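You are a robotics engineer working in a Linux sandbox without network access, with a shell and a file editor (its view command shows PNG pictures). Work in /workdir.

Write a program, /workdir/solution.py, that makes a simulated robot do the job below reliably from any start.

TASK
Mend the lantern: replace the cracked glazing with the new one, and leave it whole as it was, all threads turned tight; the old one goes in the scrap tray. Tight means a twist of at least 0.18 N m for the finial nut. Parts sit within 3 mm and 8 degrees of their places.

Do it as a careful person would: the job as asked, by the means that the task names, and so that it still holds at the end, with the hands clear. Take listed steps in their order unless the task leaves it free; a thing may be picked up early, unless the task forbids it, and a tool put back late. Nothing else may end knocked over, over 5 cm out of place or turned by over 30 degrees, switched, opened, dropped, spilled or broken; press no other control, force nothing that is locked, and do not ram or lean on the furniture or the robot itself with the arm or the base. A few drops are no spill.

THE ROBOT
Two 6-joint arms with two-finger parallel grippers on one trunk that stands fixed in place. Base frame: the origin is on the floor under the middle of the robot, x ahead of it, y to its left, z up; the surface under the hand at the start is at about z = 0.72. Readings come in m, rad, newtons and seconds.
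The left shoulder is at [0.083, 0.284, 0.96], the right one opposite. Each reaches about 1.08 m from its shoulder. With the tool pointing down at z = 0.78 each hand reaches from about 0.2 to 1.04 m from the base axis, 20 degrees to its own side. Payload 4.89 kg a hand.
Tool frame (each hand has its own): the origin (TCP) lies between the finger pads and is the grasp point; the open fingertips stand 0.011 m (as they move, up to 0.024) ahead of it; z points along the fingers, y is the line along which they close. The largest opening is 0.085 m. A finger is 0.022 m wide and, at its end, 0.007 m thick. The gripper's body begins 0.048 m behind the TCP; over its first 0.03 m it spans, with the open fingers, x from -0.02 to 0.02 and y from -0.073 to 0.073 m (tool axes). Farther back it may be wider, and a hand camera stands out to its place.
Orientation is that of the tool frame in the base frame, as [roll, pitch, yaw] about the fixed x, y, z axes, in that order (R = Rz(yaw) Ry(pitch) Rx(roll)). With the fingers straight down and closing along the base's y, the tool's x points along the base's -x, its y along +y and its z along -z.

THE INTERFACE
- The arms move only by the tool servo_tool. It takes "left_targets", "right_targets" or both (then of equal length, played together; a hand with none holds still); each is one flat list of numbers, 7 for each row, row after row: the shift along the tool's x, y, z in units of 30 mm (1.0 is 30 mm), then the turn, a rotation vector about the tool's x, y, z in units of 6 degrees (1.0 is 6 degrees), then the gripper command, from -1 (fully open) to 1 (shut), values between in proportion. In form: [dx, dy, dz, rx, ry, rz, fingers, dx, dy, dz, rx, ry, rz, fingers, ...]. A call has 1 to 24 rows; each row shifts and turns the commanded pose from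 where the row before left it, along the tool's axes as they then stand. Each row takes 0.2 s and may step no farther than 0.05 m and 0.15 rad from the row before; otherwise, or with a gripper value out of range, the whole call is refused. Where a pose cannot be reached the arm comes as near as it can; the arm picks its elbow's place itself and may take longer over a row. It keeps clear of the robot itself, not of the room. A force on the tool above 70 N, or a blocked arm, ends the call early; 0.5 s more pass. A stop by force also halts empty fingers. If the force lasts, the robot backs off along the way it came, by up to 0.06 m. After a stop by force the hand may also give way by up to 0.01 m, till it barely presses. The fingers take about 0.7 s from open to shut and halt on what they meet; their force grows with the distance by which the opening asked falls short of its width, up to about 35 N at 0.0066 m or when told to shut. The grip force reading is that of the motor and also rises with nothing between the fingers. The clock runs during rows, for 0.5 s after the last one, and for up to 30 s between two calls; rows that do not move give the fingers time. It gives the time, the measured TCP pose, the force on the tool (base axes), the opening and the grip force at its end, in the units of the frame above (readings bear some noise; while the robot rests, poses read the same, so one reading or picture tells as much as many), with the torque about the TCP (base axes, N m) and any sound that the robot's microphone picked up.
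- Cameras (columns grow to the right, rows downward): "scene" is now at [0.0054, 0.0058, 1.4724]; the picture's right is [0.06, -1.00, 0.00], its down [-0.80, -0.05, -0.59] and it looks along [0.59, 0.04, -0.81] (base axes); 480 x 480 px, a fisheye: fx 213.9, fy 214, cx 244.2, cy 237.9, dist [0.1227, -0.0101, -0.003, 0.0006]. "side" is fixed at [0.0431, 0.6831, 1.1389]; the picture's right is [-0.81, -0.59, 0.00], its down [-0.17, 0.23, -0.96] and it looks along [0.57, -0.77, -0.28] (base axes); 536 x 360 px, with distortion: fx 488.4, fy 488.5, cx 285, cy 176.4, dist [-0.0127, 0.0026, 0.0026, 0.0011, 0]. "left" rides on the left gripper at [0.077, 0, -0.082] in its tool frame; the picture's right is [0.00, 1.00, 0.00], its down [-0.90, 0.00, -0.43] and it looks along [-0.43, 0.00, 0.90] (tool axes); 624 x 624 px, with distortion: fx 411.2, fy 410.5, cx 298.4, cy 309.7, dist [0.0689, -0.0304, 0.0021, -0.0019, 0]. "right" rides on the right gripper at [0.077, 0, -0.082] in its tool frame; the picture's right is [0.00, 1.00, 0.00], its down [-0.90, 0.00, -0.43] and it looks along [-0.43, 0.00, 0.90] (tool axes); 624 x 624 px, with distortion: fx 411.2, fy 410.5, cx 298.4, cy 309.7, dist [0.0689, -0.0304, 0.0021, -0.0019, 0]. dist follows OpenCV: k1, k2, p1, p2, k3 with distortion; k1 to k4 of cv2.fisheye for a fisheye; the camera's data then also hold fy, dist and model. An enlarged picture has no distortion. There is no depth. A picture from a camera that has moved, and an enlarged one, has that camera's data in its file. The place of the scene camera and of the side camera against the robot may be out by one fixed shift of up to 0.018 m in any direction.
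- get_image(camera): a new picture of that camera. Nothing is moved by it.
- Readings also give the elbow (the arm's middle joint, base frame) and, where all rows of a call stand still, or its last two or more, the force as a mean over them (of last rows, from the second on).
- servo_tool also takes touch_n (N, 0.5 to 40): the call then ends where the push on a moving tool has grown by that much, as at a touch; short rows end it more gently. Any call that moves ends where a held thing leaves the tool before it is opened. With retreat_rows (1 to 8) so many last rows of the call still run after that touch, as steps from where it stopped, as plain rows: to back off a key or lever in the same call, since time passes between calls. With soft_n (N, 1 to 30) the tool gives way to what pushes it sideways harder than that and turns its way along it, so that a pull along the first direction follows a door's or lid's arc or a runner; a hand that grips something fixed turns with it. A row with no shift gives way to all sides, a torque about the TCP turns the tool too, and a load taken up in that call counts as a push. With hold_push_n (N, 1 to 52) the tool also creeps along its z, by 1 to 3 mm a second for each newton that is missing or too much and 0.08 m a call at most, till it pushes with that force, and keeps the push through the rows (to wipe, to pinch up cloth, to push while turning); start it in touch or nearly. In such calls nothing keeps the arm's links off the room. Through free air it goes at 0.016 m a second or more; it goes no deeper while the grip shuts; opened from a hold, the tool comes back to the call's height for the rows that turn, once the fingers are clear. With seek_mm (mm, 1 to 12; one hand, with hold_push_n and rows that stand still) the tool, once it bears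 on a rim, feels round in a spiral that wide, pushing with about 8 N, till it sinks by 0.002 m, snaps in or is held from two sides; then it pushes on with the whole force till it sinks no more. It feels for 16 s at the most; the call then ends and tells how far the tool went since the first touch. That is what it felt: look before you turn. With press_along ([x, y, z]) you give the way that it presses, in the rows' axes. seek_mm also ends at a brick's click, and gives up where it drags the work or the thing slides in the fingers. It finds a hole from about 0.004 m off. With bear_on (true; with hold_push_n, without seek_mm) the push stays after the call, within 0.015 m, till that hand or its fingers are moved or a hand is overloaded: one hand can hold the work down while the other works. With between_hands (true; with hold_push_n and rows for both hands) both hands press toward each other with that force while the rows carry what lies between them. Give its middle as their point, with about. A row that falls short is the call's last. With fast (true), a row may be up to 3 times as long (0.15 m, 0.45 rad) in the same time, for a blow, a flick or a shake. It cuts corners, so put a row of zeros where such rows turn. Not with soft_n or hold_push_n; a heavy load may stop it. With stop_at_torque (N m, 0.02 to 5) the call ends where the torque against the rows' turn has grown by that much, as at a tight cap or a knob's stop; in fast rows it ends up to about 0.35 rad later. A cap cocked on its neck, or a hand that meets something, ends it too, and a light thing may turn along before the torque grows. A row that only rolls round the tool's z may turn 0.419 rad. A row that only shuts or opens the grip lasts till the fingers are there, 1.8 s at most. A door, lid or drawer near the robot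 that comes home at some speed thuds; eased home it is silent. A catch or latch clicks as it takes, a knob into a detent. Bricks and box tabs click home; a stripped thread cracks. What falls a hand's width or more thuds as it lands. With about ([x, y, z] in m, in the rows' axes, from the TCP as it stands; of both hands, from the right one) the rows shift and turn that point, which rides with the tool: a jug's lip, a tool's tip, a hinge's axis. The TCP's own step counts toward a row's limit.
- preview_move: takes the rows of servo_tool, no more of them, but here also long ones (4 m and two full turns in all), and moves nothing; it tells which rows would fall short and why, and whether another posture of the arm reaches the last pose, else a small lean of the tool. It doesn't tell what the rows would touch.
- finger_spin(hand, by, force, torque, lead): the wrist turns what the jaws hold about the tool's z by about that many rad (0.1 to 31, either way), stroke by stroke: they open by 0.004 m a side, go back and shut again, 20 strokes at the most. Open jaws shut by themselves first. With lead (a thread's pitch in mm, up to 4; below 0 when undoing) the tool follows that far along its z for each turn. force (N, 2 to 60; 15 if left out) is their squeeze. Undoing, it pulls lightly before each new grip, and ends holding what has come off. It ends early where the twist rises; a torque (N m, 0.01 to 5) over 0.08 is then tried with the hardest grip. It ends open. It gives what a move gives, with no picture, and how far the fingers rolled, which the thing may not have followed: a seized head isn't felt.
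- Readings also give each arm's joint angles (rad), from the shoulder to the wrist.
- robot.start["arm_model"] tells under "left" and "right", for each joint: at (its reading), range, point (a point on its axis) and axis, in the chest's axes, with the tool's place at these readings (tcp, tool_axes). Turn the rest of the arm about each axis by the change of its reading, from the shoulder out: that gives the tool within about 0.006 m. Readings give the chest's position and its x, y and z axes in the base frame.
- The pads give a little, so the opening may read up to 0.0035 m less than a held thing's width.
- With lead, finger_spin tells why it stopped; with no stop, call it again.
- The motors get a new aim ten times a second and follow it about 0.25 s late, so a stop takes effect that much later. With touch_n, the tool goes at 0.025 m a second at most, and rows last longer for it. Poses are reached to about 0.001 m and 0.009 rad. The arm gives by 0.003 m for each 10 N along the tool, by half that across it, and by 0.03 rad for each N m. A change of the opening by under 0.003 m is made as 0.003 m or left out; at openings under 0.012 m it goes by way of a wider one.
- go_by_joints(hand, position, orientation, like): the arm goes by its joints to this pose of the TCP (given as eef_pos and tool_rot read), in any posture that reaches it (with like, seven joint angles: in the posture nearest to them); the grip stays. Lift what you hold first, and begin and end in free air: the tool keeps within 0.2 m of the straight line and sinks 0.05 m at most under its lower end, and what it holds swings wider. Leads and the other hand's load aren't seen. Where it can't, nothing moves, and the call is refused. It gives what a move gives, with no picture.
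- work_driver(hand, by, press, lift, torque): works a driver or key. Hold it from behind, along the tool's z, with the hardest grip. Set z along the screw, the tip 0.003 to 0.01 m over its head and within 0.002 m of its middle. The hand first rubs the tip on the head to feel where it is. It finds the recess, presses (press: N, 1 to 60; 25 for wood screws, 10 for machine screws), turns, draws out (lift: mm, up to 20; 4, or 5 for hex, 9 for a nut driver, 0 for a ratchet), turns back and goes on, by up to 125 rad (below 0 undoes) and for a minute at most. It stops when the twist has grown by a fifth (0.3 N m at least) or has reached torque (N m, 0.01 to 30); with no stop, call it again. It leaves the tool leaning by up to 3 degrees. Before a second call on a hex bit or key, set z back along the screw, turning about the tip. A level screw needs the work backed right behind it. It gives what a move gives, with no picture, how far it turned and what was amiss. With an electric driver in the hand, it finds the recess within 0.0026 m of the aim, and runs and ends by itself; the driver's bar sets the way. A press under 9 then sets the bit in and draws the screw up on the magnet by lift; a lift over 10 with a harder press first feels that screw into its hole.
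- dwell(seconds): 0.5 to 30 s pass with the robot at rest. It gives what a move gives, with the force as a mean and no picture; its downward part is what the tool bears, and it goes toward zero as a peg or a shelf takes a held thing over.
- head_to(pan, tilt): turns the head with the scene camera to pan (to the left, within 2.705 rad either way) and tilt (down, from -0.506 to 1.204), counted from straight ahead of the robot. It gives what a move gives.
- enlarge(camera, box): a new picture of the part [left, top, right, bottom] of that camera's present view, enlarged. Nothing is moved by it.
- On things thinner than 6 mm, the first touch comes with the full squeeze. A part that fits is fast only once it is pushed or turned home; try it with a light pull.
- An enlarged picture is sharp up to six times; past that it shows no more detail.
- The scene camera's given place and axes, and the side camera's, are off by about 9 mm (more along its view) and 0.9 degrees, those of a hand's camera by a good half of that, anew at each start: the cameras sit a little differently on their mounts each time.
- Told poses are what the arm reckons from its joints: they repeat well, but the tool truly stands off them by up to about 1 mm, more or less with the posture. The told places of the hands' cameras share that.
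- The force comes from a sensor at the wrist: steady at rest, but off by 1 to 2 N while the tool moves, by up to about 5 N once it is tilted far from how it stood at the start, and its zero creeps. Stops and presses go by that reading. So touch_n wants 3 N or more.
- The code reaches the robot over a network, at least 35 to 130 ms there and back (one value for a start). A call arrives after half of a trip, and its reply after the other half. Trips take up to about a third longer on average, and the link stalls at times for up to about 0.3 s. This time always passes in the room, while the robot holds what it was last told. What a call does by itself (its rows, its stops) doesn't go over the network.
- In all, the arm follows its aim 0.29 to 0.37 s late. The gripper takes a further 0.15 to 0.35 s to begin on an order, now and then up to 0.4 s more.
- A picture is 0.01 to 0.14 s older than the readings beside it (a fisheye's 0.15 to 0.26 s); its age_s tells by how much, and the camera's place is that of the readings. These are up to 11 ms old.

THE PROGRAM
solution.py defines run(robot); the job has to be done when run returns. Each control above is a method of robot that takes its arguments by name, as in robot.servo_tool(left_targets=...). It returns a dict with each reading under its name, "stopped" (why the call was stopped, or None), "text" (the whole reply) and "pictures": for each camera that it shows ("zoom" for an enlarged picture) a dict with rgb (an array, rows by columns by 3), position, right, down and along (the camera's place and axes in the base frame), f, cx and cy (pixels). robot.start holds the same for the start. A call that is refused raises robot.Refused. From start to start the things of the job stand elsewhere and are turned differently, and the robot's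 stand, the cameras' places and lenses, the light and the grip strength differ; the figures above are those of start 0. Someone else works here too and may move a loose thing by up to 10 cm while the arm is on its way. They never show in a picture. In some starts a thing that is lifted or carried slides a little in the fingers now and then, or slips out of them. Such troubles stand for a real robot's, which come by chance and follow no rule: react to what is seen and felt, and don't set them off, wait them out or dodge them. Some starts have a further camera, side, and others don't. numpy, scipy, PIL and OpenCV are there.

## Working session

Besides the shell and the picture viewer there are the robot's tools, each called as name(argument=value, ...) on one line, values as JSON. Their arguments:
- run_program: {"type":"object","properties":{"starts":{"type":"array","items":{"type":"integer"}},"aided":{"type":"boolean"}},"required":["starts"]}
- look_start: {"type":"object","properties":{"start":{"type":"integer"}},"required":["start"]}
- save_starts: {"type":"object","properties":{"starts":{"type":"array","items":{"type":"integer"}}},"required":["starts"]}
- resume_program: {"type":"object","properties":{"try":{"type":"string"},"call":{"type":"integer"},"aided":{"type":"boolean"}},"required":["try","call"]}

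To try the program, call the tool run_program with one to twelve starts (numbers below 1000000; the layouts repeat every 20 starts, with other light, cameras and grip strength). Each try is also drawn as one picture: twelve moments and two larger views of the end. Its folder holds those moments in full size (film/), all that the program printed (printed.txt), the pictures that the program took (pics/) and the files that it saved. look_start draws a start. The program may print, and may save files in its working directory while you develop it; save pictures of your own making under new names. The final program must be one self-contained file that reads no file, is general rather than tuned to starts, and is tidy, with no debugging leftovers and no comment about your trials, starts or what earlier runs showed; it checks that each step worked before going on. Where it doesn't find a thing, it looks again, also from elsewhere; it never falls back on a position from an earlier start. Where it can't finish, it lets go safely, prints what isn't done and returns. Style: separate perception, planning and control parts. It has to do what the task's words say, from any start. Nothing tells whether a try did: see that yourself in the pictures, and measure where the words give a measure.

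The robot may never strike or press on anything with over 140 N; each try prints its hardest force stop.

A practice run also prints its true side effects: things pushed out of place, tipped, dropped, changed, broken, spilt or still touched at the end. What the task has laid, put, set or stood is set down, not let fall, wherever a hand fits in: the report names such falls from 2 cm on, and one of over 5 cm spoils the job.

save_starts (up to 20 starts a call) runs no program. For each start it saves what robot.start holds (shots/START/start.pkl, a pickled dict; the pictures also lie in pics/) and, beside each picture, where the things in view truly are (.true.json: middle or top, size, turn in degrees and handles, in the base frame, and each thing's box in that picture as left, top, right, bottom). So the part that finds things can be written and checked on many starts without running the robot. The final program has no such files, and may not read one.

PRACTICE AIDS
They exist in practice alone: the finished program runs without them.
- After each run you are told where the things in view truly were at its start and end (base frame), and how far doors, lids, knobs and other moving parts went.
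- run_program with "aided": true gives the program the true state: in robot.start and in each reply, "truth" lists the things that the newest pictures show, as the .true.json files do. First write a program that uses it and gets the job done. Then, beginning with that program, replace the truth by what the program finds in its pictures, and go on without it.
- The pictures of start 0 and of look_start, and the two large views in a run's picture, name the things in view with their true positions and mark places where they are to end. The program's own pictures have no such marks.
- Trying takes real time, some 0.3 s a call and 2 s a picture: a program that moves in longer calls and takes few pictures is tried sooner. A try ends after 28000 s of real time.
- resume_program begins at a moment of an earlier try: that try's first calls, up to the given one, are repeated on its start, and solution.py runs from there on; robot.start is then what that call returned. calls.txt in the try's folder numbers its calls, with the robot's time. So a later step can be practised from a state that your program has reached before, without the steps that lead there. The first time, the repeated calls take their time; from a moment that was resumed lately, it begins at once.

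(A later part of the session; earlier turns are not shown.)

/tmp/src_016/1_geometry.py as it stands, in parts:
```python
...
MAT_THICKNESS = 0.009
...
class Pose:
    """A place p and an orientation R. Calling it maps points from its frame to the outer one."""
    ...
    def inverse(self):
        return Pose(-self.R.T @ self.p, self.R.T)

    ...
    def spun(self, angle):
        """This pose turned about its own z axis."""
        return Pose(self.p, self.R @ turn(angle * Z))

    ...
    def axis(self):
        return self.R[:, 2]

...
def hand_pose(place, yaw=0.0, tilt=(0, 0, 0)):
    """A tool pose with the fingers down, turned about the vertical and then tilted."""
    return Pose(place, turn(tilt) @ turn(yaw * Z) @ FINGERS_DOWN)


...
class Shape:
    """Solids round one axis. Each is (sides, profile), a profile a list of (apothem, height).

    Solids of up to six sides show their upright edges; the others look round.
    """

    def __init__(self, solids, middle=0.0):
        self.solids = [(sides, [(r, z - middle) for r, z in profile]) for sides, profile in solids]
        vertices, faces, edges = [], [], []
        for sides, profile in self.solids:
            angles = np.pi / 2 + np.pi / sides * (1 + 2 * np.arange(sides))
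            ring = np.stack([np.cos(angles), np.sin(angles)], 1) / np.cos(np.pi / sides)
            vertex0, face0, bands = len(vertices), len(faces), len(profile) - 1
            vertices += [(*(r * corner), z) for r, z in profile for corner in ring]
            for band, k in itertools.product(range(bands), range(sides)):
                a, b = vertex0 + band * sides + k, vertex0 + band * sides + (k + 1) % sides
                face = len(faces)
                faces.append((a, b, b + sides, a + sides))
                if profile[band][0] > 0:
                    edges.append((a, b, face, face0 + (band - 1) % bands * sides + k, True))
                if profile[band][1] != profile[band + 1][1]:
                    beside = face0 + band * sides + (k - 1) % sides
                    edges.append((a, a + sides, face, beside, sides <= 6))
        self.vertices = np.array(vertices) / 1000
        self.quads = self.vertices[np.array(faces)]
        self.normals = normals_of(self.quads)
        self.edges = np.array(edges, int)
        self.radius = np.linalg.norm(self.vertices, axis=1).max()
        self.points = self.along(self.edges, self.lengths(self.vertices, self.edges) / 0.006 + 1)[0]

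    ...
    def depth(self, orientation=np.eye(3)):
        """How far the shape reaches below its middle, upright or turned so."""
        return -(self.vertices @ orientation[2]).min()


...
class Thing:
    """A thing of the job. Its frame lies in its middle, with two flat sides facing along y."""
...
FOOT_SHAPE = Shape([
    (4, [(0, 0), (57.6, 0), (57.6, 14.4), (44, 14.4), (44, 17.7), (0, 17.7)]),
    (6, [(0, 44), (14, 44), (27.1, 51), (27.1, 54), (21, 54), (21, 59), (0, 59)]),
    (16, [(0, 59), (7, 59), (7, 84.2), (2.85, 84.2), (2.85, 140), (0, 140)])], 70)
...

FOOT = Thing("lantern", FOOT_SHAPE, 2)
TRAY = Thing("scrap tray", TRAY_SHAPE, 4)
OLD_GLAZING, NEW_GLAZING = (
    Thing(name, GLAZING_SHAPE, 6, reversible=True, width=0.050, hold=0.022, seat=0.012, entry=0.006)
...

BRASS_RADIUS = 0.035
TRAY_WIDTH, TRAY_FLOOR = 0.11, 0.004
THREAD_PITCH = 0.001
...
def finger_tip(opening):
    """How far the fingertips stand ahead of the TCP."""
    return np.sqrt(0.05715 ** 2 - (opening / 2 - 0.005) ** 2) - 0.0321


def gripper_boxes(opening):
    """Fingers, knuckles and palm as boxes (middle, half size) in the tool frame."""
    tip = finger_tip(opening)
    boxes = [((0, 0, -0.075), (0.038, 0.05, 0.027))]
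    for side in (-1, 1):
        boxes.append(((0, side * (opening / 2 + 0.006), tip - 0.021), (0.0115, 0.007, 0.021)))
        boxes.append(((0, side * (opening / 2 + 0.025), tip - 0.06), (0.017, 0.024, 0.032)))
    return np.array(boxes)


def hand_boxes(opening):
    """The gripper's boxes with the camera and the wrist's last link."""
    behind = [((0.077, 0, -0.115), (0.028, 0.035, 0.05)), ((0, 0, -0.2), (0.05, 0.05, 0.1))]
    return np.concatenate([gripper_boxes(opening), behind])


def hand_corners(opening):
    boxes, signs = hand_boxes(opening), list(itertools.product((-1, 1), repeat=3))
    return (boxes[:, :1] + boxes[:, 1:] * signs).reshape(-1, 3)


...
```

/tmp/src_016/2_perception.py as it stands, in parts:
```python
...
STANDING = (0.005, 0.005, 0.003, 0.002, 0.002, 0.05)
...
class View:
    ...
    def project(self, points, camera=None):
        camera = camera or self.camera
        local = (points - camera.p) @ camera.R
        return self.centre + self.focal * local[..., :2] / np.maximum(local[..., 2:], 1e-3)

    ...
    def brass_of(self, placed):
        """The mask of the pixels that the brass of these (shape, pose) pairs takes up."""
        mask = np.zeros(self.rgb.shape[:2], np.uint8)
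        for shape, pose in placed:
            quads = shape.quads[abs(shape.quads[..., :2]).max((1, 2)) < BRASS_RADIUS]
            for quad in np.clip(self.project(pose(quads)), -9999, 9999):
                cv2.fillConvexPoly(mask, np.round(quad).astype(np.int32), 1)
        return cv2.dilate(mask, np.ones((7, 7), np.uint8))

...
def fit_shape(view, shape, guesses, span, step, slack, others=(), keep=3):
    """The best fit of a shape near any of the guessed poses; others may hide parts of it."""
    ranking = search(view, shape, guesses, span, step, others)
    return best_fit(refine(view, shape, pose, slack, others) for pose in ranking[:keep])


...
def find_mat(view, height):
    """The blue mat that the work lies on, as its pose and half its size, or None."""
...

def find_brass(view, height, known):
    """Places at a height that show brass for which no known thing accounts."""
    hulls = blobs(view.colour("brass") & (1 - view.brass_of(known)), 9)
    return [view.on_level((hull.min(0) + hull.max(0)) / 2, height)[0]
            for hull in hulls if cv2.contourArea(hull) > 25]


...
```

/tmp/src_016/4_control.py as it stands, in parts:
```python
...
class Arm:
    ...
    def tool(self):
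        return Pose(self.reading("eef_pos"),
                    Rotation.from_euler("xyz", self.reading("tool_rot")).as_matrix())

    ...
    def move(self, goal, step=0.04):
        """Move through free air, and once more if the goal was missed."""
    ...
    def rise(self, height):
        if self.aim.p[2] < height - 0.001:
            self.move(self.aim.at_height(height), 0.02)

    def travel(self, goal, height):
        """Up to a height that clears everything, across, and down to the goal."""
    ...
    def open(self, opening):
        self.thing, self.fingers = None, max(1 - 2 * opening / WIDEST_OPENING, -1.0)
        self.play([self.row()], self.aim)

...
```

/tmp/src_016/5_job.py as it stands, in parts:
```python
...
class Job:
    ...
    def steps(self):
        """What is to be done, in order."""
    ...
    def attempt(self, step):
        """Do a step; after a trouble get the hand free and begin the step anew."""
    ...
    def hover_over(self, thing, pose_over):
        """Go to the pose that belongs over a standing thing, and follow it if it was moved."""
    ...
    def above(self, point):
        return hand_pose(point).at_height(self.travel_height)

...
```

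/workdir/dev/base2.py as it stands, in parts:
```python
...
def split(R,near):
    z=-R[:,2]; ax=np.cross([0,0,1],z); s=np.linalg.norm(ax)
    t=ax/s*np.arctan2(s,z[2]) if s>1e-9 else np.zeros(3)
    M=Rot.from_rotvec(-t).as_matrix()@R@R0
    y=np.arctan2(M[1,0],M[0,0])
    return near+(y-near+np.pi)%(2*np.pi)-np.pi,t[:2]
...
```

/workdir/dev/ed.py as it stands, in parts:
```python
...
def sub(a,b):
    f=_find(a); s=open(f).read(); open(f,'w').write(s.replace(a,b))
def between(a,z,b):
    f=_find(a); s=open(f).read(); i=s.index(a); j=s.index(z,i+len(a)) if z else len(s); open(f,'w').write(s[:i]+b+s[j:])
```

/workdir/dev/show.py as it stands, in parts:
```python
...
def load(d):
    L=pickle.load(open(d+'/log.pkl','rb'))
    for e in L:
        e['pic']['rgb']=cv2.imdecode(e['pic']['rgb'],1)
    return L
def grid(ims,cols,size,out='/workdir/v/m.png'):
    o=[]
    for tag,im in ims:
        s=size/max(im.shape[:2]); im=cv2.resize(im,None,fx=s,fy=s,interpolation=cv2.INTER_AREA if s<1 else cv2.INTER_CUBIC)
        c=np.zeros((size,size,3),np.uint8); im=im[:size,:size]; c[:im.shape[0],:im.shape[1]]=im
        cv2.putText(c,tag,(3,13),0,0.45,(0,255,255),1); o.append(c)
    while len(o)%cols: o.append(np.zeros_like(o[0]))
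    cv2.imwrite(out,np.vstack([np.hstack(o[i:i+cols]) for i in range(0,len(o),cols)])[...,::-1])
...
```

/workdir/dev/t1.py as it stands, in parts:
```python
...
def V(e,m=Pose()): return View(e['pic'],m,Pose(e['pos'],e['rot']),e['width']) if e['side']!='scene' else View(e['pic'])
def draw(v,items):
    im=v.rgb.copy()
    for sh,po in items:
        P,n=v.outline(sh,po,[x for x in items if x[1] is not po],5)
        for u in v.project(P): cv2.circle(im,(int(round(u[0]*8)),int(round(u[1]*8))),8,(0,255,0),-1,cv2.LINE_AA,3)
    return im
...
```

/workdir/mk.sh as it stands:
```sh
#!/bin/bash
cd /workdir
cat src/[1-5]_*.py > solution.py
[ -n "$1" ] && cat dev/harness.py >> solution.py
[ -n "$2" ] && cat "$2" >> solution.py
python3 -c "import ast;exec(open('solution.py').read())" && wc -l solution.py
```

```bash
cd /workdir; cut -c1-190 runs/016_start7/out.txt | grep -v "see lantern\|^   preview" | sed -n 6,45p; grep -c preview runs/016_start*/out.txt
```

```text
p17 c58 see finial nut [approach<close_in] q0.88 [490.  -98.6 874.1] lean 0.1 yaw 15.1 err [0.  1.4 0.1] tilt 0
p18 c60 see finial nut [approach<close_in] q0.86 [489.9 -98.9 873.9] lean 0.2 yaw 14.7 err [-0.1  1.1 -0.1] tilt 0
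   c104 t145.4 strain<comes_free<undo [0.4897, -0.0984, 0.8928] F[-0.3, 0.1, -9.6] T0.02 w0.0251  
p19 c117 hold finial nut [pick<put_aside] q0.84 [-0.3 -0.5 13.3] lean 0.2 at [489.6 -97.9 903.1] err [-0.4  1.1  0.1] tilt 0
   c120 t175.1 put_aside [0.583, -0.2609, 0.9159] F[0.3, 1.1, -0.1] T0.0 w0.0853  ['heard: thud']
EXP drop finial nut at [  93.2 -162.1  117.3] tilt 23
Trouble: the finial nut slipped out of the fingers.
p24 tipped finial nut views 3 q0.72 [ 550.5 -272.1  741.4] lean 89.9 yaw 9.0 err [ 0.5  0.9 -0.6] tilt 90 cpu 29
p24 c141 scan finial nut q0.72 [ 550.5 -272.1  741.4] lean 89.9 yaw 9.0 err [ 0.5  0.9 -0.6] tilt 90 cpu 29.7
EXP  found at [  60.4 -173.6   12.4] lean 90 err [ 0.5  0.9 -0.6] tilt 90
p25 c145 see finial nut [still_there<hover_over] q0.74 [ 550.3 -272.   742.6] lean 90.1 yaw -169.1 err [0.3 1.  0.6] tilt 90
Trouble: the hand has no room.
p26 c149 see finial nut [still_there<hover_over] q0.74 [ 550.3 -272.   742.7] lean 90.1 yaw -169.3 err [0.3 1.  0.7] tilt 90
Trouble: the hand has no room.
p27 c153 see finial nut [still_there<hover_over] q0.72 [ 550.3 -272.   742.6] lean 90.1 yaw -169.4 err [0.3 1.  0.6] tilt 90
Trouble: the hand has no room.
p28 c157 see finial nut [still_there<hover_over] q0.72 [ 550.2 -272.   742.7] lean 90.1 yaw -169.5 err [0.2 1.  0.7] tilt 90
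Trouble: the hand has no room.
p29 c161 see finial nut [still_there<hover_over] q0.71 [ 550.3 -272.   742.7] lean 90.1 yaw -169.5 err [0.3 1.  0.7] tilt 90
Trouble: the hand has no room.
Giving up: the hand has no room.
Not done: take off the nut; take off the roof; put the cracked glazing in the scrap tray; put on the new glazing; put on the roof; put on the nut and turn it tight; check the finished work.
runs/016_start0/out.txt:0
runs/016_start10/out.txt:0
runs/016_start11/out.txt:0
runs/016_start12/out.txt:0
runs/016_start15/out.txt:0
runs/016_start7/out.txt:0
```

```bash
cd /workdir; cat > dev/envelope.py <<'EOF'


def _experiment(robot):
    j=Job(robot)
    for _,step in j.steps()[:4]: j.attempt(step)
    a=j.arm; b=j.bench
    j.hover_over(FOOT, lambda: j.above(b.poses[FOOT].p))
    top=b.poses[FOOT](0.07*Z)
    def probe(x,y,low):
        # post at (x,y) of the tool frame; heading 0: tool x = -X
        p=top+[x,-y,0]
        a.move(hand_pose([p[0],p[1],top[2]-0.03]),0.03)
        hit=a.probe(hand_pose([p[0],p[1],low]),0.005,3.5)
        print(f"EXP  x {x*1000:.0f} y {y*1000:.0f} hit {hit} behind {(top[2]-a.tool.p[2])*1000:.1f}")
        a.move(hand_pose([p[0],p[1],top[2]-0.03]),0.02)
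    for xs in ((.036,.042,.048,.054,.06,.07,.08,.09,.10,.11,.12),(-.036,-.042,-.048,-.054,-.06)):
        a.open(0.085)
        j.travel(j.above(top+[xs[0],0,0]))
        for x in xs:
            for y in (0,.015,.03,.04,.05,.06):
                probe(x,y,b.floor+0.032 if abs(x)<0.075 else b.floor+0.015)
        a.rise(j.travel_height)
EOF
./mk.sh dev dev/envelope.py
```

```text
1633 solution.py
```

run_program(starts=[103], aided=true)

```text
start 103: the program ran to its end; ended at 948 s after 492 calls; force stops 1, the hardest at 70 N; side effects: none; picture: runs/018_start103/film.png
truly, at the start (base frame, m): new glazing middle [0.555, 0.016, 0.757], turned 178.0 degrees; lantern roof middle [0.54, -0.1, 0.846], turned -90.0 degrees; finial nut middle [0.54, -0.1, 0.874], turned -90.0 degrees; cracked glazing middle [0.54, -0.1, 0.811], turned -90.0 degrees; lantern scrap top [0.54, -0.265, 0.733], turned -90.0 degrees; scrap tray middle [0.54, -0.265, 0.74], turned -90.0 degrees; lantern foot middle [0.54, -0.1, 0.799], turned -90.0 degrees; stern lantern board middle [0.59, -0.1, 0.724], turned -90.0 degrees
truly, at the end (base frame, m): new glazing middle [0.555, 0.016, 0.757], turned 178.0 degrees; lantern roof middle [0.656, -0.204, 0.742], turned -91.0 degrees; finial nut middle [0.391, -0.358, 0.735], turned -15.0 degrees; cracked glazing middle [0.541, -0.265, 0.761], turned -90.0 degrees; lantern scrap top [0.54, -0.265, 0.733], turned -90.0 degrees; lantern foot middle [0.54, -0.1, 0.799], turned -90.0 degrees; scrap tray middle [0.54, -0.265, 0.74], turned -90.0 degrees; stern lantern board middle [0.59, -0.1, 0.724], turned -90.0 degrees; stern lantern leaflet middle [0.862, -0.176, 0.853], turned -95.0 degrees
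se behind 126.1
EXP  x 110 y 15 hit False behind 127.1
EXP  x 110 y 30 hit True behind 112.2
EXP  x 110 y 40 hit True behind 105.4
EXP  x 110 y 50 hit True behind 102.8
EXP  x 110 y 60 hit True behind 102.8
EXP  x 120 y 0 hit False behind 125.7
EXP  x 120 y 15 hit False behind 126.9
EXP  x 120 y 30 hit True behind 113.2
EXP  x 120 y 40 hit True behind 104.9
EXP  x 120 y 50 hit True behind 102.9
EXP  x 120 y 60 hit True behind 102.9
EXP  x -36 y 0 hit True behind 83.7
EXP  x -36 y 15 hit True behind 83.4
EXP  x -36 y 30 hit False behind 108.0
EXP  x -36 y 40 hit True behind 75.0
EXP  x -36 y 50 hit True behind 75.3
EXP  x -36 y 60 hit False behind 108.2
EXP  x -42 y 0 hit True behind 83.4
EXP  x -42 y 15 hit True behind 83.4
EXP  x -42 y 30 hit False behind 108.2
EXP  x -42 y 40 hit False behind 108.2
EXP  x -42 y 50 hit False behind 109.1
EXP  x -42 y 60 hit True behind 108.8
EXP  x -48 y 0 hit True behind 83.1
EXP  x -48 y 15 hit True behind 83.3
EXP  x -48 y 30 hit False behind 108.1
EXP  x -48 y 40 hit False behind 108.7
EXP  x -48 y 50 hit False behind 109.3
EXP  x -48 y 60 hit False behind 109.1
EXP  x -54 y 0 hit True behind 83.6
EXP  x -54 y 15 hit True behind 83.1
EXP  x -54 y 30 hit False behind 108.1
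EXP  x -54 y 40 hit False behind 108.5
EXP  x -54 y 50 hit True behind 108.8
EXP  x -54 y 60 hit False behind 108.5
EXP  x -60 y 0 hit False behind 108.9
EXP  x -60 y 15 hit False behind 109.2
EXP  x -60 y 30 hit False behind 110.0
EXP  x -60 y 40 hit False behind 108.5
EXP  x -60 y 50 hit False behind 108.4
EXP  x -60 y 60 hit False behind 109.2
```

```bash
cd /workdir; grep "EXP" runs/018_start103/out.txt | awk '{printf "%s%s", ($5==0? "\nx="$3": ":""), ($7=="True"? $9:"("$9")")"\t"}'; echo; grep -n "70 N\|above" runs/018_start103/out.txt | cut -c1-220 | head -3; grep "^   c" runs/018_start103/out.txt | awk '{print}' | grep -v probe | cut -c1-200 | tail -5
```

```text
x=36: 104.5	(108.0)	(109.1)	75.4	75.0	(108.5)	
x=42: (109.1)	(109.0)	108.8	(108.4)	(108.7)	(109.2)	
x=48: (107.9)	(108.5)	(108.9)	(108.8)	(109.2)	(108.6)	
x=54: 107.4	(108.4)	(109.1)	(108.8)	(109.1)	(108.1)	
x=60: 104.8	(108.2)	(108.8)	(109.1)	(109.6)	(109.8)	
x=70: 89.8	(108.6)	(108.8)	(109.6)	(109.8)	(110.4)	
x=80: 85.0	(126.3)	114.7	114.6	106.9	109.2	
x=90: 90.3	(125.4)	114.3	106.2	103.9	104.7	
x=100: (125.8)	(126.5)	112.3	104.1	103.0	103.0	
x=110: (126.1)	(127.1)	112.2	105.4	102.8	102.8	
x=120: (125.7)	(126.9)	113.2	104.9	102.9	102.9	
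x=-36: 83.7	83.4	(108.0)	75.0	75.3	(108.2)	
x=-42: 83.4	83.4	(108.2)	(108.2)	(109.1)	108.8	
x=-48: 83.1	83.3	(108.1)	(108.7)	(109.3)	(109.1)	
x=-54: 83.6	83.1	(108.1)	(108.5)	108.8	(108.5)	
x=-60: (108.9)	(109.2)	(110.0)	(108.5)	(108.4)	(109.2)	
69:   c268 t442.7 probe<probe [0.6011, -0.1007, 0.7644] F[-0.8, 0.0, 2.4] T0.03 w0.0848 stopped in row 16 (right hand): the force on the tool passed its limit at 70 N (the readin 
   c104 t152.9 strain<comes_free<undo [0.5404, -0.1005, 0.8912] F[0.7, 0.5, -8.9] T0.01 w0.0253  
```

```bash
cd /workdir; cat dev/show.py; python3 dev/show.py runs/016_start10 3 420 13 20 25 26 27 28; grep -n "tray" runs/016_start10/out.txt | cut -c1-160 | head
```

```text
import pickle,sys,numpy as np,cv2
def load(d):
    L=pickle.load(open(d+'/log.pkl','rb'))
    for e in L:
        e['pic']['rgb']=cv2.imdecode(e['pic']['rgb'],1)
    return L
def grid(ims,cols,size,out='/workdir/v/m.png'):
    o=[]
    for tag,im in ims:
        s=size/max(im.shape[:2]); im=cv2.resize(im,None,fx=s,fy=s,interpolation=cv2.INTER_AREA if s<1 else cv2.INTER_CUBIC)
        c=np.zeros((size,size,3),np.uint8); im=im[:size,:size]; c[:im.shape[0],:im.shape[1]]=im
        cv2.putText(c,tag,(3,13),0,0.45,(0,255,255),1); o.append(c)
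    while len(o)%cols: o.append(np.zeros_like(o[0]))
    cv2.imwrite(out,np.vstack([np.hstack(o[i:i+cols]) for i in range(0,len(o),cols)])[...,::-1])
if __name__=='__main__':
    L=load(sys.argv[1])
    if len(sys.argv)==2: print(' | '.join(f"{i} {e['tag']}" for i,e in enumerate(L)))
    else: grid([(f"{i} {L[int(i)]['tag']}",L[int(i)]['pic']['rgb']) for i in sys.argv[4:]],int(sys.argv[2]),int(sys.argv[3]))
3:p13 c50 scan scrap tray q0.77 [ 490.8 -218.2  740.3] lean 0.0 yaw -0.0 err [ 0.8 -3.2  0.3] tilt 0 cpu 0.1
209:Not done: take off the nut; take off the roof; put the cracked glazing in the scrap tray; put on the new glazing; put on the roof; put on the nut and turn i
```

View /workdir/v/m.png

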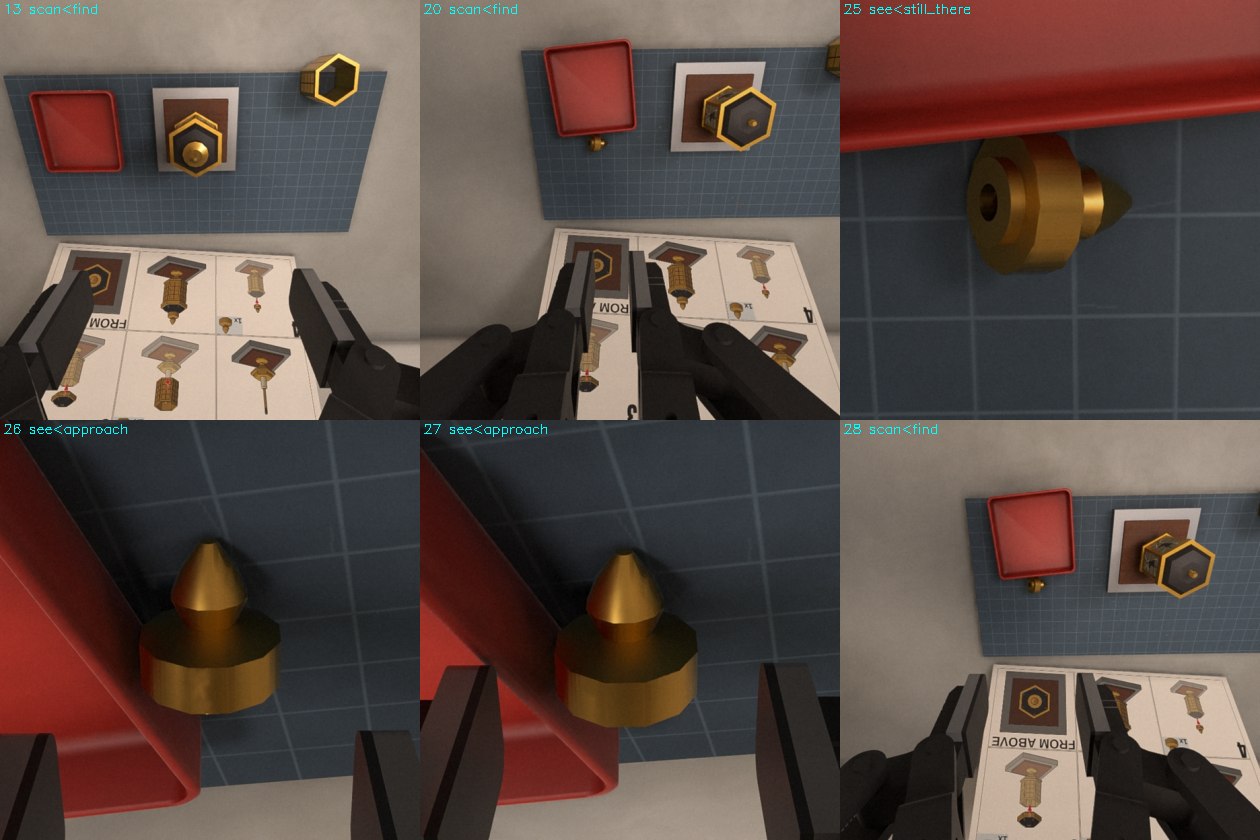

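```bash
cd /workdir; for s in 72 6 3 5; do echo == $s; grep -n -B3 -A3 "slipped" runs/015_start$s/out.txt | cut -c1-170 | head -9; done; grep -n -i "thud\|slip\|left the" runs/017_start101/calls.txt | head -3 | cut -c1-250; sed -n 195,215p runs/017_start101/calls.txt | cut -c1-140
```

```text
== 72
67-p51 c228 see roof [close_in<take] q0.75 [ 656.8 -297.7  741.8] lean 0.1 yaw -0.1 err [ 0.8  1.3 -0.2] tilt 0
68-p52 c230 see roof [close_in<take] q0.74 [ 656.7 -298.   741.7] lean 0.1 yaw -0.1 err [ 0.7  1.  -0.3] tilt 0
69-   c232 t303.7 probe<take<put_on [0.6581, -0.2983, 0.7786] F[-1.3, -0.3, 2.5] T0.0 w0.0 stopped in row 8 (right hand): the held thing left the tool; the commanded pose
70:Trouble: the roof slipped out of the fingers.
71-p54 c241 scan roof q0.75 [ 660.  -304.6  742.4] lean 0.1 yaw 57.1 err [0.  0.4 0.4] tilt 0 cpu 1.1
72-p55 c245 see roof [still_there<hover_over] q0.72 [ 660.1 -304.2  742.2] lean 0.1 yaw 57.1 err [0.1 0.8 0.2] tilt 0
73-p56 c250 see roof [close_in<take] q0.74 [ 660.1 -304.1  741.6] lean 0.1 yaw -2.9 err [ 0.1  0.9 -0.4] tilt 0
== 6
70-p59 c262 see roof [close_in<take] q0.74 [ 804.7 -149.6  741.7] lean 0.1 yaw -0.3 err [-0.3 -0.6 -0.3] tilt 0
71-p60 c264 see roof [close_in<take] q0.74 [ 804.8 -149.3  741.5] lean 0.1 yaw -0.3 err [-0.2 -0.3 -0.5] tilt 0
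72-   c267 t373.6 move<rise<take [0.8054, -0.1504, 0.8963] F[-0.3, -0.1, -1.7] T-0.02 w0.0104 stopped in row 6 (right hand): the held thing left the tool; the commanded p
73:Trouble: the roof slipped out of the fingers.
74-p63 c276 scan roof q0.73 [ 804.  -151.4  742.2] lean 0.1 yaw 1.1 err [-1.  -0.4  0.2] tilt 0 cpu 14.7
75-p64 c280 see roof [still_there<hover_over] q0.71 [ 804.4 -151.4  742.1] lean 0.1 yaw 1.1 err [-0.6 -0.4  0.1] tilt 0
76-p65 c285 see roof [close_in<take] q0.74 [ 804.6 -151.2  741.9] lean 0.0 yaw 1.1 err [-0.4 -0.2 -0.1] tilt 0
== 3
28-p23 c142 see roof [close_in<take] q0.70 [ 539.  -100.6  845.5] lean 0.2 yaw 0.2 err [-1.  -0.6 -0.5] tilt 0
29-p24 c146 hold roof [take<put_aside] q0.72 [ 0.6 -0.6 11.8] lean 0.2 at [ 539.4 -101.5  941.4] err [-0.6 -0.5 -0.6] tilt 0
30-   c149 t210.3 move<travel<travel [0.6561, -0.2981, 0.9527] F[-0.9, -0.5, -0.6] T0.02 w0.0 stopped in row 7 (right hand): the held thing left the tool; the commanded p
31:Trouble: the roof slipped out of the fingers.
32-p27 c157 scan roof q0.80 [ 741.3 -172.1  732.1] lean 179.7 yaw -67.5 err [-1.7 -0.1 -0.9] tilt 180 cpu 14.0
33-p28 c161 see roof [still_there<hover_over] q0.78 [ 741.9 -172.3  732.3] lean 179.8 yaw 111.7 err [-1.1 -0.3 -0.7] tilt 180
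34-   preview reaches<plan<close_in right hand would fall short: row 4, 5, 6, 7 (row 4: joint 3 at its end (1 is at the shoulder); short by 0.019 m and 0.26
== 5
16-   c110 t157.0 roll<undo<take [0.6903, 0.0492, 0.892] F[0.3, -0.3, -0.2] T0.0 w0.0251  
17-p19 c117 hold finial nut [take<put_aside] q0.81 [ 0.1  0.5 12.6] lean 0.1 at [690.2  48.2 940.5] err [ 0.2 -0.8 -0.5] tilt 0
18-   c121 t172.3 move<set_down<park [0.816, -0.1349, 0.8642] F[0.3, -0.4, 0.2] T0.01 w0.0 stopped in row 5 (right hand): the held thing left the tool; the commanded pose
19:Trouble: the finial nut slipped out of the fingers.
20-p22 c130 scan finial nut q0.45 None  cpu 7.7
21-p24 c135 scan finial nut q0.25 None  cpu 2.7
22-   preview reaches<find<close_in right hand would fall short: row 1, 2 (row 1: joint 3 at its end (1 is at the shoulder); short by 0.04 m and 0.244 rad; 
195 262.8 s servo_tool
196 262.8 s preview_move
197 265.3 s servo_tool
198 265.4 s enlarge
199 265.6 s preview_move
200 266.5 s servo_tool
201 266.5 s preview_move
202 267.8 s servo_tool
203 270.0 s servo_tool
204 271.1 s servo_tool
205 271.1 s enlarge
206 274.0 s servo_tool
207 274.0 s enlarge
208 276.1 s servo_tool
209 277.9 s servo_tool
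210 280.4 s servo_tool
211 280.4 s enlarge
212 280.7 s preview_move
213 281.7 s servo_tool
214 281.9 s preview_move
215 283.2 s servo_tool
```

```bash
cd /workdir; cat dev/t1.py dev/t7.py; python3 - <<'EOF'
import pickle,glob
for d in sorted(glob.glob('runs/01[5-8]_start*/log.pkl')):
    L=pickle.load(open(d,'rb'))
    t=[e['truth'] for e in L if 'stern lantern leaflet' in e['truth']]
    b=[e['truth']['stern lantern board'] for e in L if 'stern lantern board' in e['truth']]
    if t:
        l=t[0]['stern lantern leaflet']; print(d[5:-8],l['centre'],l.get('size'),l.get('turn',l.get('yaw')),l.get('tilt'),[round(x-y,3) for x,y in zip(l['centre'],b[0]['centre'])])
print(l)
EOF
```

```text
import sys,glob,time; sys.path.insert(0,'dev')
from show import load,grid
exec(open('src/1_geometry.py').read()+open('src/2_perception.py').read())
NAMES={'finial nut':NUT,'lantern roof':ROOF,'cracked glazing':OLD_GLAZING,'new glazing':NEW_GLAZING,'lantern foot':FOOT,'scrap tray':TRAY}
def tp(t): return Pose(t['centre'],turn(np.radians(t['yaw']+90)*Z))
def V(e,m=Pose()): return View(e['pic'],m,Pose(e['pos'],e['rot']),e['width']) if e['side']!='scene' else View(e['pic'])
def draw(v,items):
    im=v.rgb.copy()
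    for sh,po in items:
        P,n=v.outline(sh,po,[x for x in items if x[1] is not po],5)
        for u in v.project(P): cv2.circle(im,(int(round(u[0]*8)),int(round(u[1]*8))),8,(0,255,0),-1,cv2.LINE_AA,3)
    return im
np.set_printoptions(suppress=True,precision=1,linewidth=200)
RUNS=sorted(glob.glob('runs/009*')+glob.glob('runs/011*'))
if __name__=='__main__':
  import pickle; M={}
  for d in RUNS:
    L=load(d); T=L[1]['truth']; F=tp(T['lantern foot'])
    m=find_mat(V(L[0]),0.729); print(d[5:],'mat',(m[0].p-F.p)[:2]*1000,m[1]*1000,end=' ')
    for side,parts in (('right',(OLD_GLAZING,ROOF,NUT)),('left',())):
        vs=[V(e) for e in L if e['tag']=='cal' and e['side']==side]
        if not vs: continue
        t=time.time(); me,p=calibrate(vs,lantern_shape(parts),F.shifted([.003,-.004,.002])); M[d,side]=(me.p,me.R,p.p,p.R)
        print('|',me.p*1000,turn_vector(me.R)*1000,(p.p-F.p)*1000,round(np.degrees(p.yaw),1),end=' ')
    print(round(time.time()-t,1))
  pickle.dump(M,open('/tmp/M.pkl','wb'))
import time
exec(''.join(open(f'src/{n}.py').read() for n in ('1_geometry','2_perception','3_planning')))
np.set_printoptions(suppress=True,precision=1,linewidth=200)
def mk(L):
    b=Bench(Pose([L[0]+.05,L[1],.729]),np.array([.125,.26]))
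    b.poses={FOOT:Pose([*L,.799]),TRAY:Pose([L[0],L[1]-.165,.74]),NEW_GLAZING:Pose([L[0]+.02,L[1]+.15,.757])}
    return b
base=np.array([.06,-.42,.96])
def desc(th,pose,g):
    tool=pose@g.hold.inverse(); w=g.hold(th.waist*Z)
    return f"slant {np.degrees(slant(tool)):.0f} head {np.degrees(heading(tool)):.0f} w {g.width*1000:.0f} across {w[0]*1000:.0f} depth {(finger_tip(g.width)-w[2])*1000:.0f} rest {np.degrees(best_rest(th,g)[0]):.0f}"
if __name__=='__main__':
  for L in ([.49,-.1],[.69,.05]):
    for th,lean,stack in ((NUT,0,2),(NUT,122,2),(NUT,90,2),(ROOF,0,1),(ROOF,180,1),(ROOF,90,1),(OLD_GLAZING,90,0)):
        b=mk(L); b.stack=b.stack[:stack]
        R=turn(.4*Z)@turn(np.radians(lean)*X); pose=Pose([L[0]+.12,L[1]-.12,.729+th.shape.depth(R)],R)
        for it in range(4):
            P=Planner(b,th,base); t=time.time(); gs=P.plain_grips(pose); plain=bool(gs); gs=gs or P.righting_grips(pose); t1=time.time()-t
            if not gs: print('none');break
            g=gs[0]; t=time.time(); pl=P.places(g); t2=time.time()-t; tool=pl[0]@g.hold.inverse()
            print(th.name,f"lean {np.degrees(pose.lean):.0f}",len(gs),desc(th,pose,g),'->',len(pl),(pl[0].p-[*L,.729])*1000,f"slant {np.degrees(slant(tool)):.0f}",tool.axis,f"{t1:.1f} {t2:.1f}")
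            pose=pl[0]
            if np.sin(pose.lean)<0.6 and (pose.lean<1 or th.reversible): break
015_start10 [0.795, -0.093, 0.853] [0.42, 0.193, 0.265] -95.0 0 [0.255, -0.043, 0.129]
015_start11 [0.967, 0.112, 0.853] [0.42, 0.193, 0.265] -89.0 0 [0.277, 0.062, 0.129]
015_start12 [0.881, -0.059, 0.853] [0.42, 0.193, 0.265] -89.0 0 [0.291, 0.041, 0.129]
015_start15 [0.889, -0.064, 0.853] [0.42, 0.193, 0.265] -92.0 0 [0.249, -0.064, 0.129]
015_start16 [0.897, -0.114, 0.853] [0.42, 0.193, 0.265] -87.0 0 [0.257, -0.114, 0.129]
015_start17 [0.802, 0.107, 0.853] [0.42, 0.193, 0.265] -85.0 0 [0.262, 0.107, 0.129]
015_start3 [0.862, -0.176, 0.853] [0.42, 0.193, 0.265] -95.0 0 [0.272, -0.076, 0.129]
015_start35 [0.889, -0.064, 0.853] [0.42, 0.193, 0.265] -92.0 0 [0.249, -0.064, 0.129]
015_start5 [1.011, 0.011, 0.853] [0.42, 0.193, 0.265] -93.0 0 [0.271, -0.039, 0.129]
015_start6 [1.02, -0.005, 0.853] [0.42, 0.193, 0.265] -93.0 0 [0.28, -0.055, 0.129]
015_start7 [0.808, -0.024, 0.853] [0.42, 0.193, 0.265] -91.0 0 [0.268, 0.076, 0.129]
015_start72 [0.881, -0.059, 0.853] [0.42, 0.193, 0.265] -89.0 0 [0.291, 0.041, 0.129]
016_start0 [0.818, 0.104, 0.853] [0.42, 0.193, 0.265] -86.0 0 [0.278, 0.054, 0.129]
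016_start10 [0.795, -0.093, 0.853] [0.42, 0.193, 0.265] -95.0 0 [0.255, -0.043, 0.129]
016_start11 [0.967, 0.112, 0.853] [0.42, 0.193, 0.265] -89.0 0 [0.277, 0.062, 0.129]
016_start12 [0.881, -0.059, 0.853] [0.42, 0.193, 0.265] -89.0 0 [0.291, 0.041, 0.129]
016_start15 [0.889, -0.064, 0.853] [0.42, 0.193, 0.265] -92.0 0 [0.249, -0.064, 0.129]
016_start7 [0.808, -0.024, 0.853] [0.42, 0.193, 0.265] -91.0 0 [0.268, 0.076, 0.129]
018_start103 [0.862, -0.176, 0.853] [0.42, 0.193, 0.265] -95.0 0 [0.272, -0.076, 0.129]
{'name': 'stern lantern leaflet', 'centre': [0.862, -0.176, 0.853], 'size': [0.42, 0.193, 0.265], 'yaw': -95.0, 'tilt': 0, 'foot_top_z': [0.72, 0.985]}
```

```bash
cd /workdir; cat dev/ed.py; python3 - <<'EOF'
import sys; sys.path.insert(0,'/workdir/dev')
from ed import *
sub('''    Solids of up to six sides show their upright edges; the others look round.
    """

    def __init__(self, solids, middle=0.0):
''','''    Solids of up to six sides show their upright edges; the others look round. A warp stretches
    and turns the whole. Brass shows on the faces that keep within a distance of the axis.
    """

    def __init__(self, solids, middle=0.0, warp=np.eye(3), brass_within=0.035):
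''')
sub('''        self.vertices = np.array(vertices) / 1000
        self.quads = self.vertices[np.array(faces)]
''','''        self.vertices = np.array(vertices) @ np.transpose(warp) / 1000
        self.quads = self.vertices[np.array(faces)]
        self.brass = self.quads[abs(self.quads[..., :2]).max((1, 2)) < brass_within]
''')
sub('''            quads = shape.quads[abs(shape.quads[..., :2]).max((1, 2)) < BRASS_RADIUS]
            for quad in np.clip(self.project(pose(quads)), -9999, 9999):
''','''            for quad in np.clip(self.project(pose(shape.brass)), -9999, 9999):
''')
sub('''BRASS_RADIUS = 0.035
''','')
sub('''
FOOT = Thing("lantern", FOOT_SHAPE, 2)
''','''LEAFLET_SHAPE = Shape([(3, [(0, 0), (88.3, 0), (88.3, 420), (0, 420)])], 210,
                      warp=[0.631 * X, Z, -Y], brass_within=np.inf)

FOOT = Thing("lantern", FOOT_SHAPE, 2)
''')
between('def gripper_boxes(opening):','def hand_corners(opening):','''def gripper_boxes(opening):
    """Palm, fingers and knuckles as boxes (middle, half size) in the tool frame."""
    tip = finger_tip(opening)
    boxes = [((0, 0, -0.063), (0.02, 0.05, 0.015)), ((0, 0, -0.09), (0.036, 0.045, 0.012))]
    for side in (-1, 1):
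        boxes.append(((0, side * (opening / 2 + 0.006), tip - 0.021), (0.0115, 0.007, 0.021)))
        boxes.append(((0, side * (opening / 2 + 0.025), tip - 0.06), (0.017, 0.024, 0.032)))
    return np.array(boxes)


def hand_boxes(opening):
    """The gripper's boxes with the camera, the bulge opposite to it and the wrist's last link."""
    behind = [((0.068, 0, -0.11), (0.028, 0.022, 0.032)),
              ((-0.044, 0, -0.11), (0.016, 0.025, 0.03)),
              ((0, 0, -0.2), (0.05, 0.05, 0.1))]
    return np.concatenate([gripper_boxes(opening), behind])


''')
sub('''def find_brass(view, height, known):''','''def find_leaflet(view, mat, mat_half, others):
    """The likeliest fit of the leaflet, which stands like a tent behind the mat."""
    middle = Pose([mat_half[0] + 0.145, 0, LEAFLET_SHAPE.depth() - MAT_THICKNESS])
    guesses = [mat @ middle.spun(angle) for angle in np.arange(-0.12, 0.13, 0.02)]
    return fit_shape(view, LEAFLET_SHAPE, guesses, (0.04, 0.14, 0), 0.004, STANDING, others, keep=5)


def find_brass(view, height, known):''')
EOF
cat > dev/t8.py <<'EOF'
exec(open('dev/t1.py').read().split("if __name__")[0])
print(LEAFLET_SHAPE.vertices.min(0)*1000,LEAFLET_SHAPE.vertices.max(0)*1000)
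ims=[]
for d in sorted(glob.glob('runs/01[568]_start*')):
    try: L=load(d)
    except Exception: continue
    e=[e for e in L if e['tag'].startswith('survey') and e['side']!='scene'][0]
    v=V(e,Pose(*e['me'])); m=find_mat(v,0.729); T={}
    for x in L[::-1]: T.update(x['truth'])
    t=time.time(); f=find_leaflet(v,*m,[]); l=T['stern lantern leaflet']
    print(d[5:],f"q{f.quality:.2f}",(f.pose.p-l['centre'])*1000,round(np.degrees(f.pose.yaw)-90-l['yaw'],1),round(time.time()-t,1))
    ims.append((d[5:],draw(v,[(LEAFLET_SHAPE,f.pose)])))
grid(ims[:6],3,420)
EOF
python3 dev/t8.py
```

```text
import glob
def _find(a):
    hits=[f for f in sorted(glob.glob('/workdir/src/[1-5]_*.py')) if a in open(f).read()]
    assert len(hits)==1 and open(hits[0]).read().count(a)==1,(a,hits)
    return hits[0]
def sub(a,b):
    f=_find(a); s=open(f).read(); open(f,'w').write(s.replace(a,b))
def between(a,z,b):
    f=_find(a); s=open(f).read(); i=s.index(a); j=s.index(z,i+len(a)) if z else len(s); open(f,'w').write(s[:i]+b+s[j:])
[ -96.5 -210.   -88.3] [ 96.5 210.  176.6]
015_start10 q0.83 [  3.   -1.2 -44.8] 0.3 0.1
015_start11 q0.61 [ -53.6 -117.2  -44.7] -0.9 0.1
015_start12 q0.68 [  2.    0.3 -44.6] -0.4 0.1
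015_start15 q0.72 [  5.5  24.4 -44.8] -0.3 0.1
015_start16 q0.64 [  1.3  -0.9 -44.4] 0.6 0.1
015_start17 q0.86 [ -35.2 -163.9  -44.9] -4.9 0.1
015_start3 q0.62 [  0.8  -0.7 -44.6] 0.5 0.1
015_start35 q0.61 [  2.   -0.9 -44.3] -0.3 0.1Traceback (most recent call last):
  File "/workdir/dev/t8.py", line 10, in <module>
    t=time.time(); f=find_leaflet(v,*m,[]); l=T['stern lantern leaflet']
                     ~~~~~~~~~~~~^^^^^^^^^
TypeError: Value after * must be an iterable, not NoneType
```

View /workdir/v/m.png

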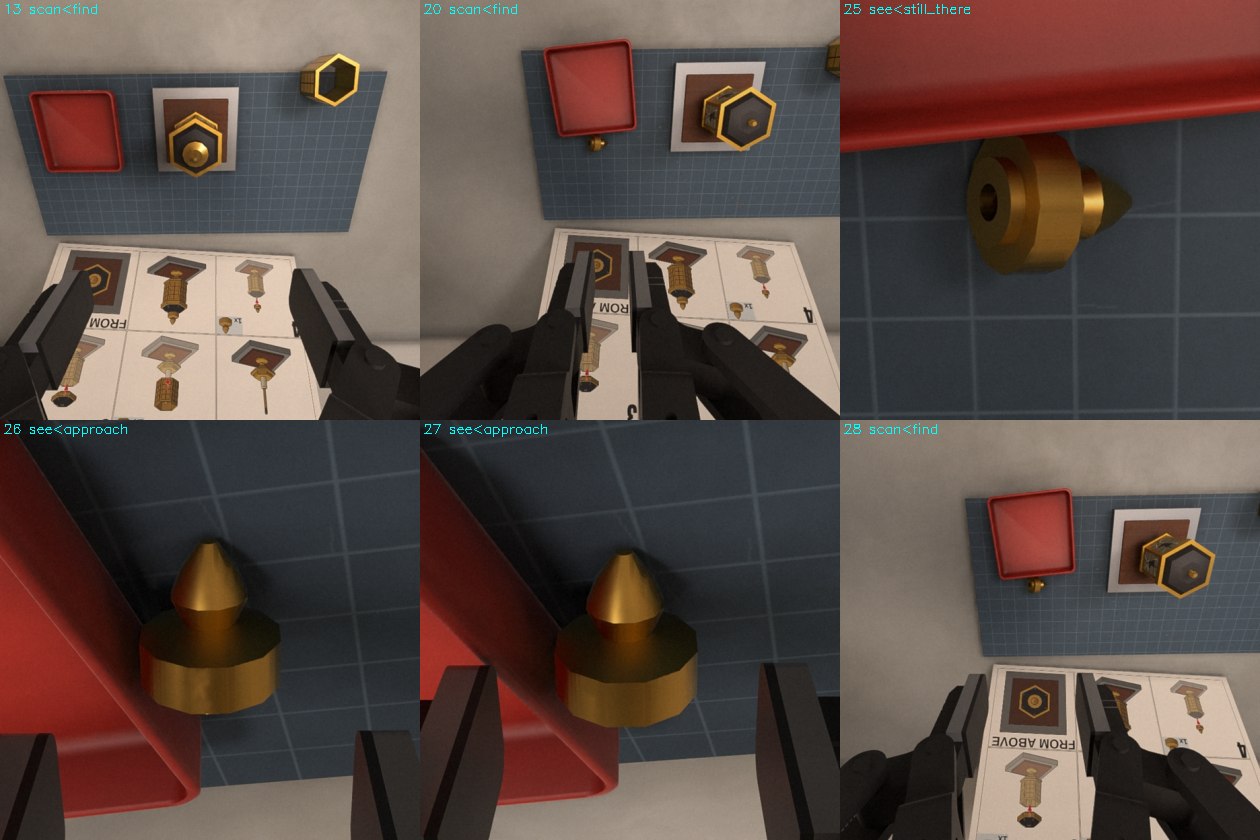

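```bash
cd /workdir; cat > dev/t8.py <<'EOF'
exec(open('dev/t1.py').read().split("if __name__")[0])
import pickle
ims=[]
for d in sorted(glob.glob('runs/01[3-8]_start*')):
    try: L=pickle.load(open(d+'/log.pkl','rb'))
    except Exception: continue
    e=[e for e in L if e['side']=='scene'][-1]; e['pic']['rgb']=cv2.imdecode(e['pic']['rgb'],1)
    v=V(e); m=find_mat(v,0.729); T={}
    for x in L[::-1]: T.update(x['truth'])
    t=time.time(); f=find_leaflet(v,*m,[]); l=T['stern lantern leaflet']; b=T['stern lantern board']
    rel=m[0].inverse()@f.pose
    h=[e for e in L if e['tag'].startswith('survey') and e['side']!='scene']
    if h: h=h[0]; h['pic']['rgb']=cv2.imdecode(h['pic']['rgb'],1); hm=find_mat(V(h,Pose(*h['me'])),0.729)
    print(d[5:],f"q{f.quality:.2f}",(rel.p+b['centre']-l['centre'])[:2]*1000,round(np.degrees(rel.yaw)-90-l['yaw'],1),'mat',(m[0].p-b['centre'])[:2]*1000,'hand',h and hm and (hm[0].p-b['centre'])[:2]*1000)
    ims.append((d[5:],draw(v,[(LEAFLET_SHAPE,f.pose)])))
    if h and not hm: ims.insert(0,(d[5:],h['pic']['rgb']))
grid(ims[:6],3,420)
EOF
python3 dev/t8.py
```

```text
013_start0 q0.67 [11.  -2.1] -0.0 mat [-11.8  11.3] hand [-0.6 -0.6]
013_start18 q0.65 [ 7.1 -0.6] 1.0 mat [14.7  2.1] hand [-0.9 -0.4]
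014_start0 q0.65 [10.8  0.8] 0.2 mat [-11.6  10.8] hand [-1.1 -1. ]
014_start18 q0.64 [ 6.2 -1.1] 1.8 mat [15.5  2.4] hand [-1.3 -0.1]
014_start25 q0.61 [29.7  3.6] -1.0 mat [-7.  18.9] hand [-0.8 -1.4]
014_start46 q0.62 [19.2  3. ] 6.0 mat [-23.7   4. ] hand [-1.6 -0.3]
015_start10 q0.62 [ 5.5 -1. ] 0.2 mat [17.2  6.6] hand [-1. -1.]
015_start11 q0.59 [0.2 3.4] 3.4 mat [10.3 -5.9] hand [-3.3  0.9]
015_start12 q0.81 [ 8.7 -0.3] -0.9 mat [ 2.9 -1.2] hand [-2.4  0.6]
015_start15 q0.69 [ 8.5 -0.1] -0.2 mat [18.3  3.6] hand [0.1 0.5]
015_start16 q0.79 [8.5 1.1] 0.8 mat [23.2 -3.1] hand [-2.4 -1.6]
015_start17 q0.64 [41.7  0.6] -0.8 mat [-21.1   1.9] hand [-0.3 -0.7]
015_start3 q0.78 [ 4.5 -1.1] 0.8 mat [-4.8 -6. ] hand [-3.2 -0.9]
015_start35 q0.67 [5.5 2.4] -0.2 mat [ 5.6 16.9] hand [-2.  -0.4]
015_start5 q0.67 [15.5 -6.7] 1.0 mat [25.9 17.6] hand None
015_start6 q0.80 [10.8 -2. ] -0.1 mat [9.6 4.5] hand [-1.8 -1.7]
015_start7 q0.70 [10.8  3.8] -0.1 mat [  9.7 -12.7] hand [-1.   2.7]
015_start72 q0.79 [6.8 0.8] -0.7 mat [ -0.7 -20.4] hand [-0.2 -0.1]
016_start0 q0.67 [11.  -2.1] -0.1 mat [-11.8  11.3] hand [-0.8 -0.8]
016_start10 q0.66 [ 4.7 -3.9] -0.1 mat [17.2  6.8] hand [-1.2 -0.9]
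016_start11 q0.59 [0.2 3.4] 3.4 mat [10.3 -5.9] hand [-3.2  0.9]
016_start12 q0.82 [ 8.4 -0.5] -1.0 mat [ 3.5 -1.2] hand [-1.8  0.5]
016_start15 q0.69 [7.1 0. ] -0.3 mat [18.3  3.5] hand [ 0.1 -0.4]
016_start7 q0.71 [10.9  0.2] -0.2 mat [  9.4 -12.6] hand [-1.5  2.1]
018_start103 q0.73 [ 6.1 -3.2] -0.0 mat [11.4 11.5] hand [-0.2 -1.7]
```

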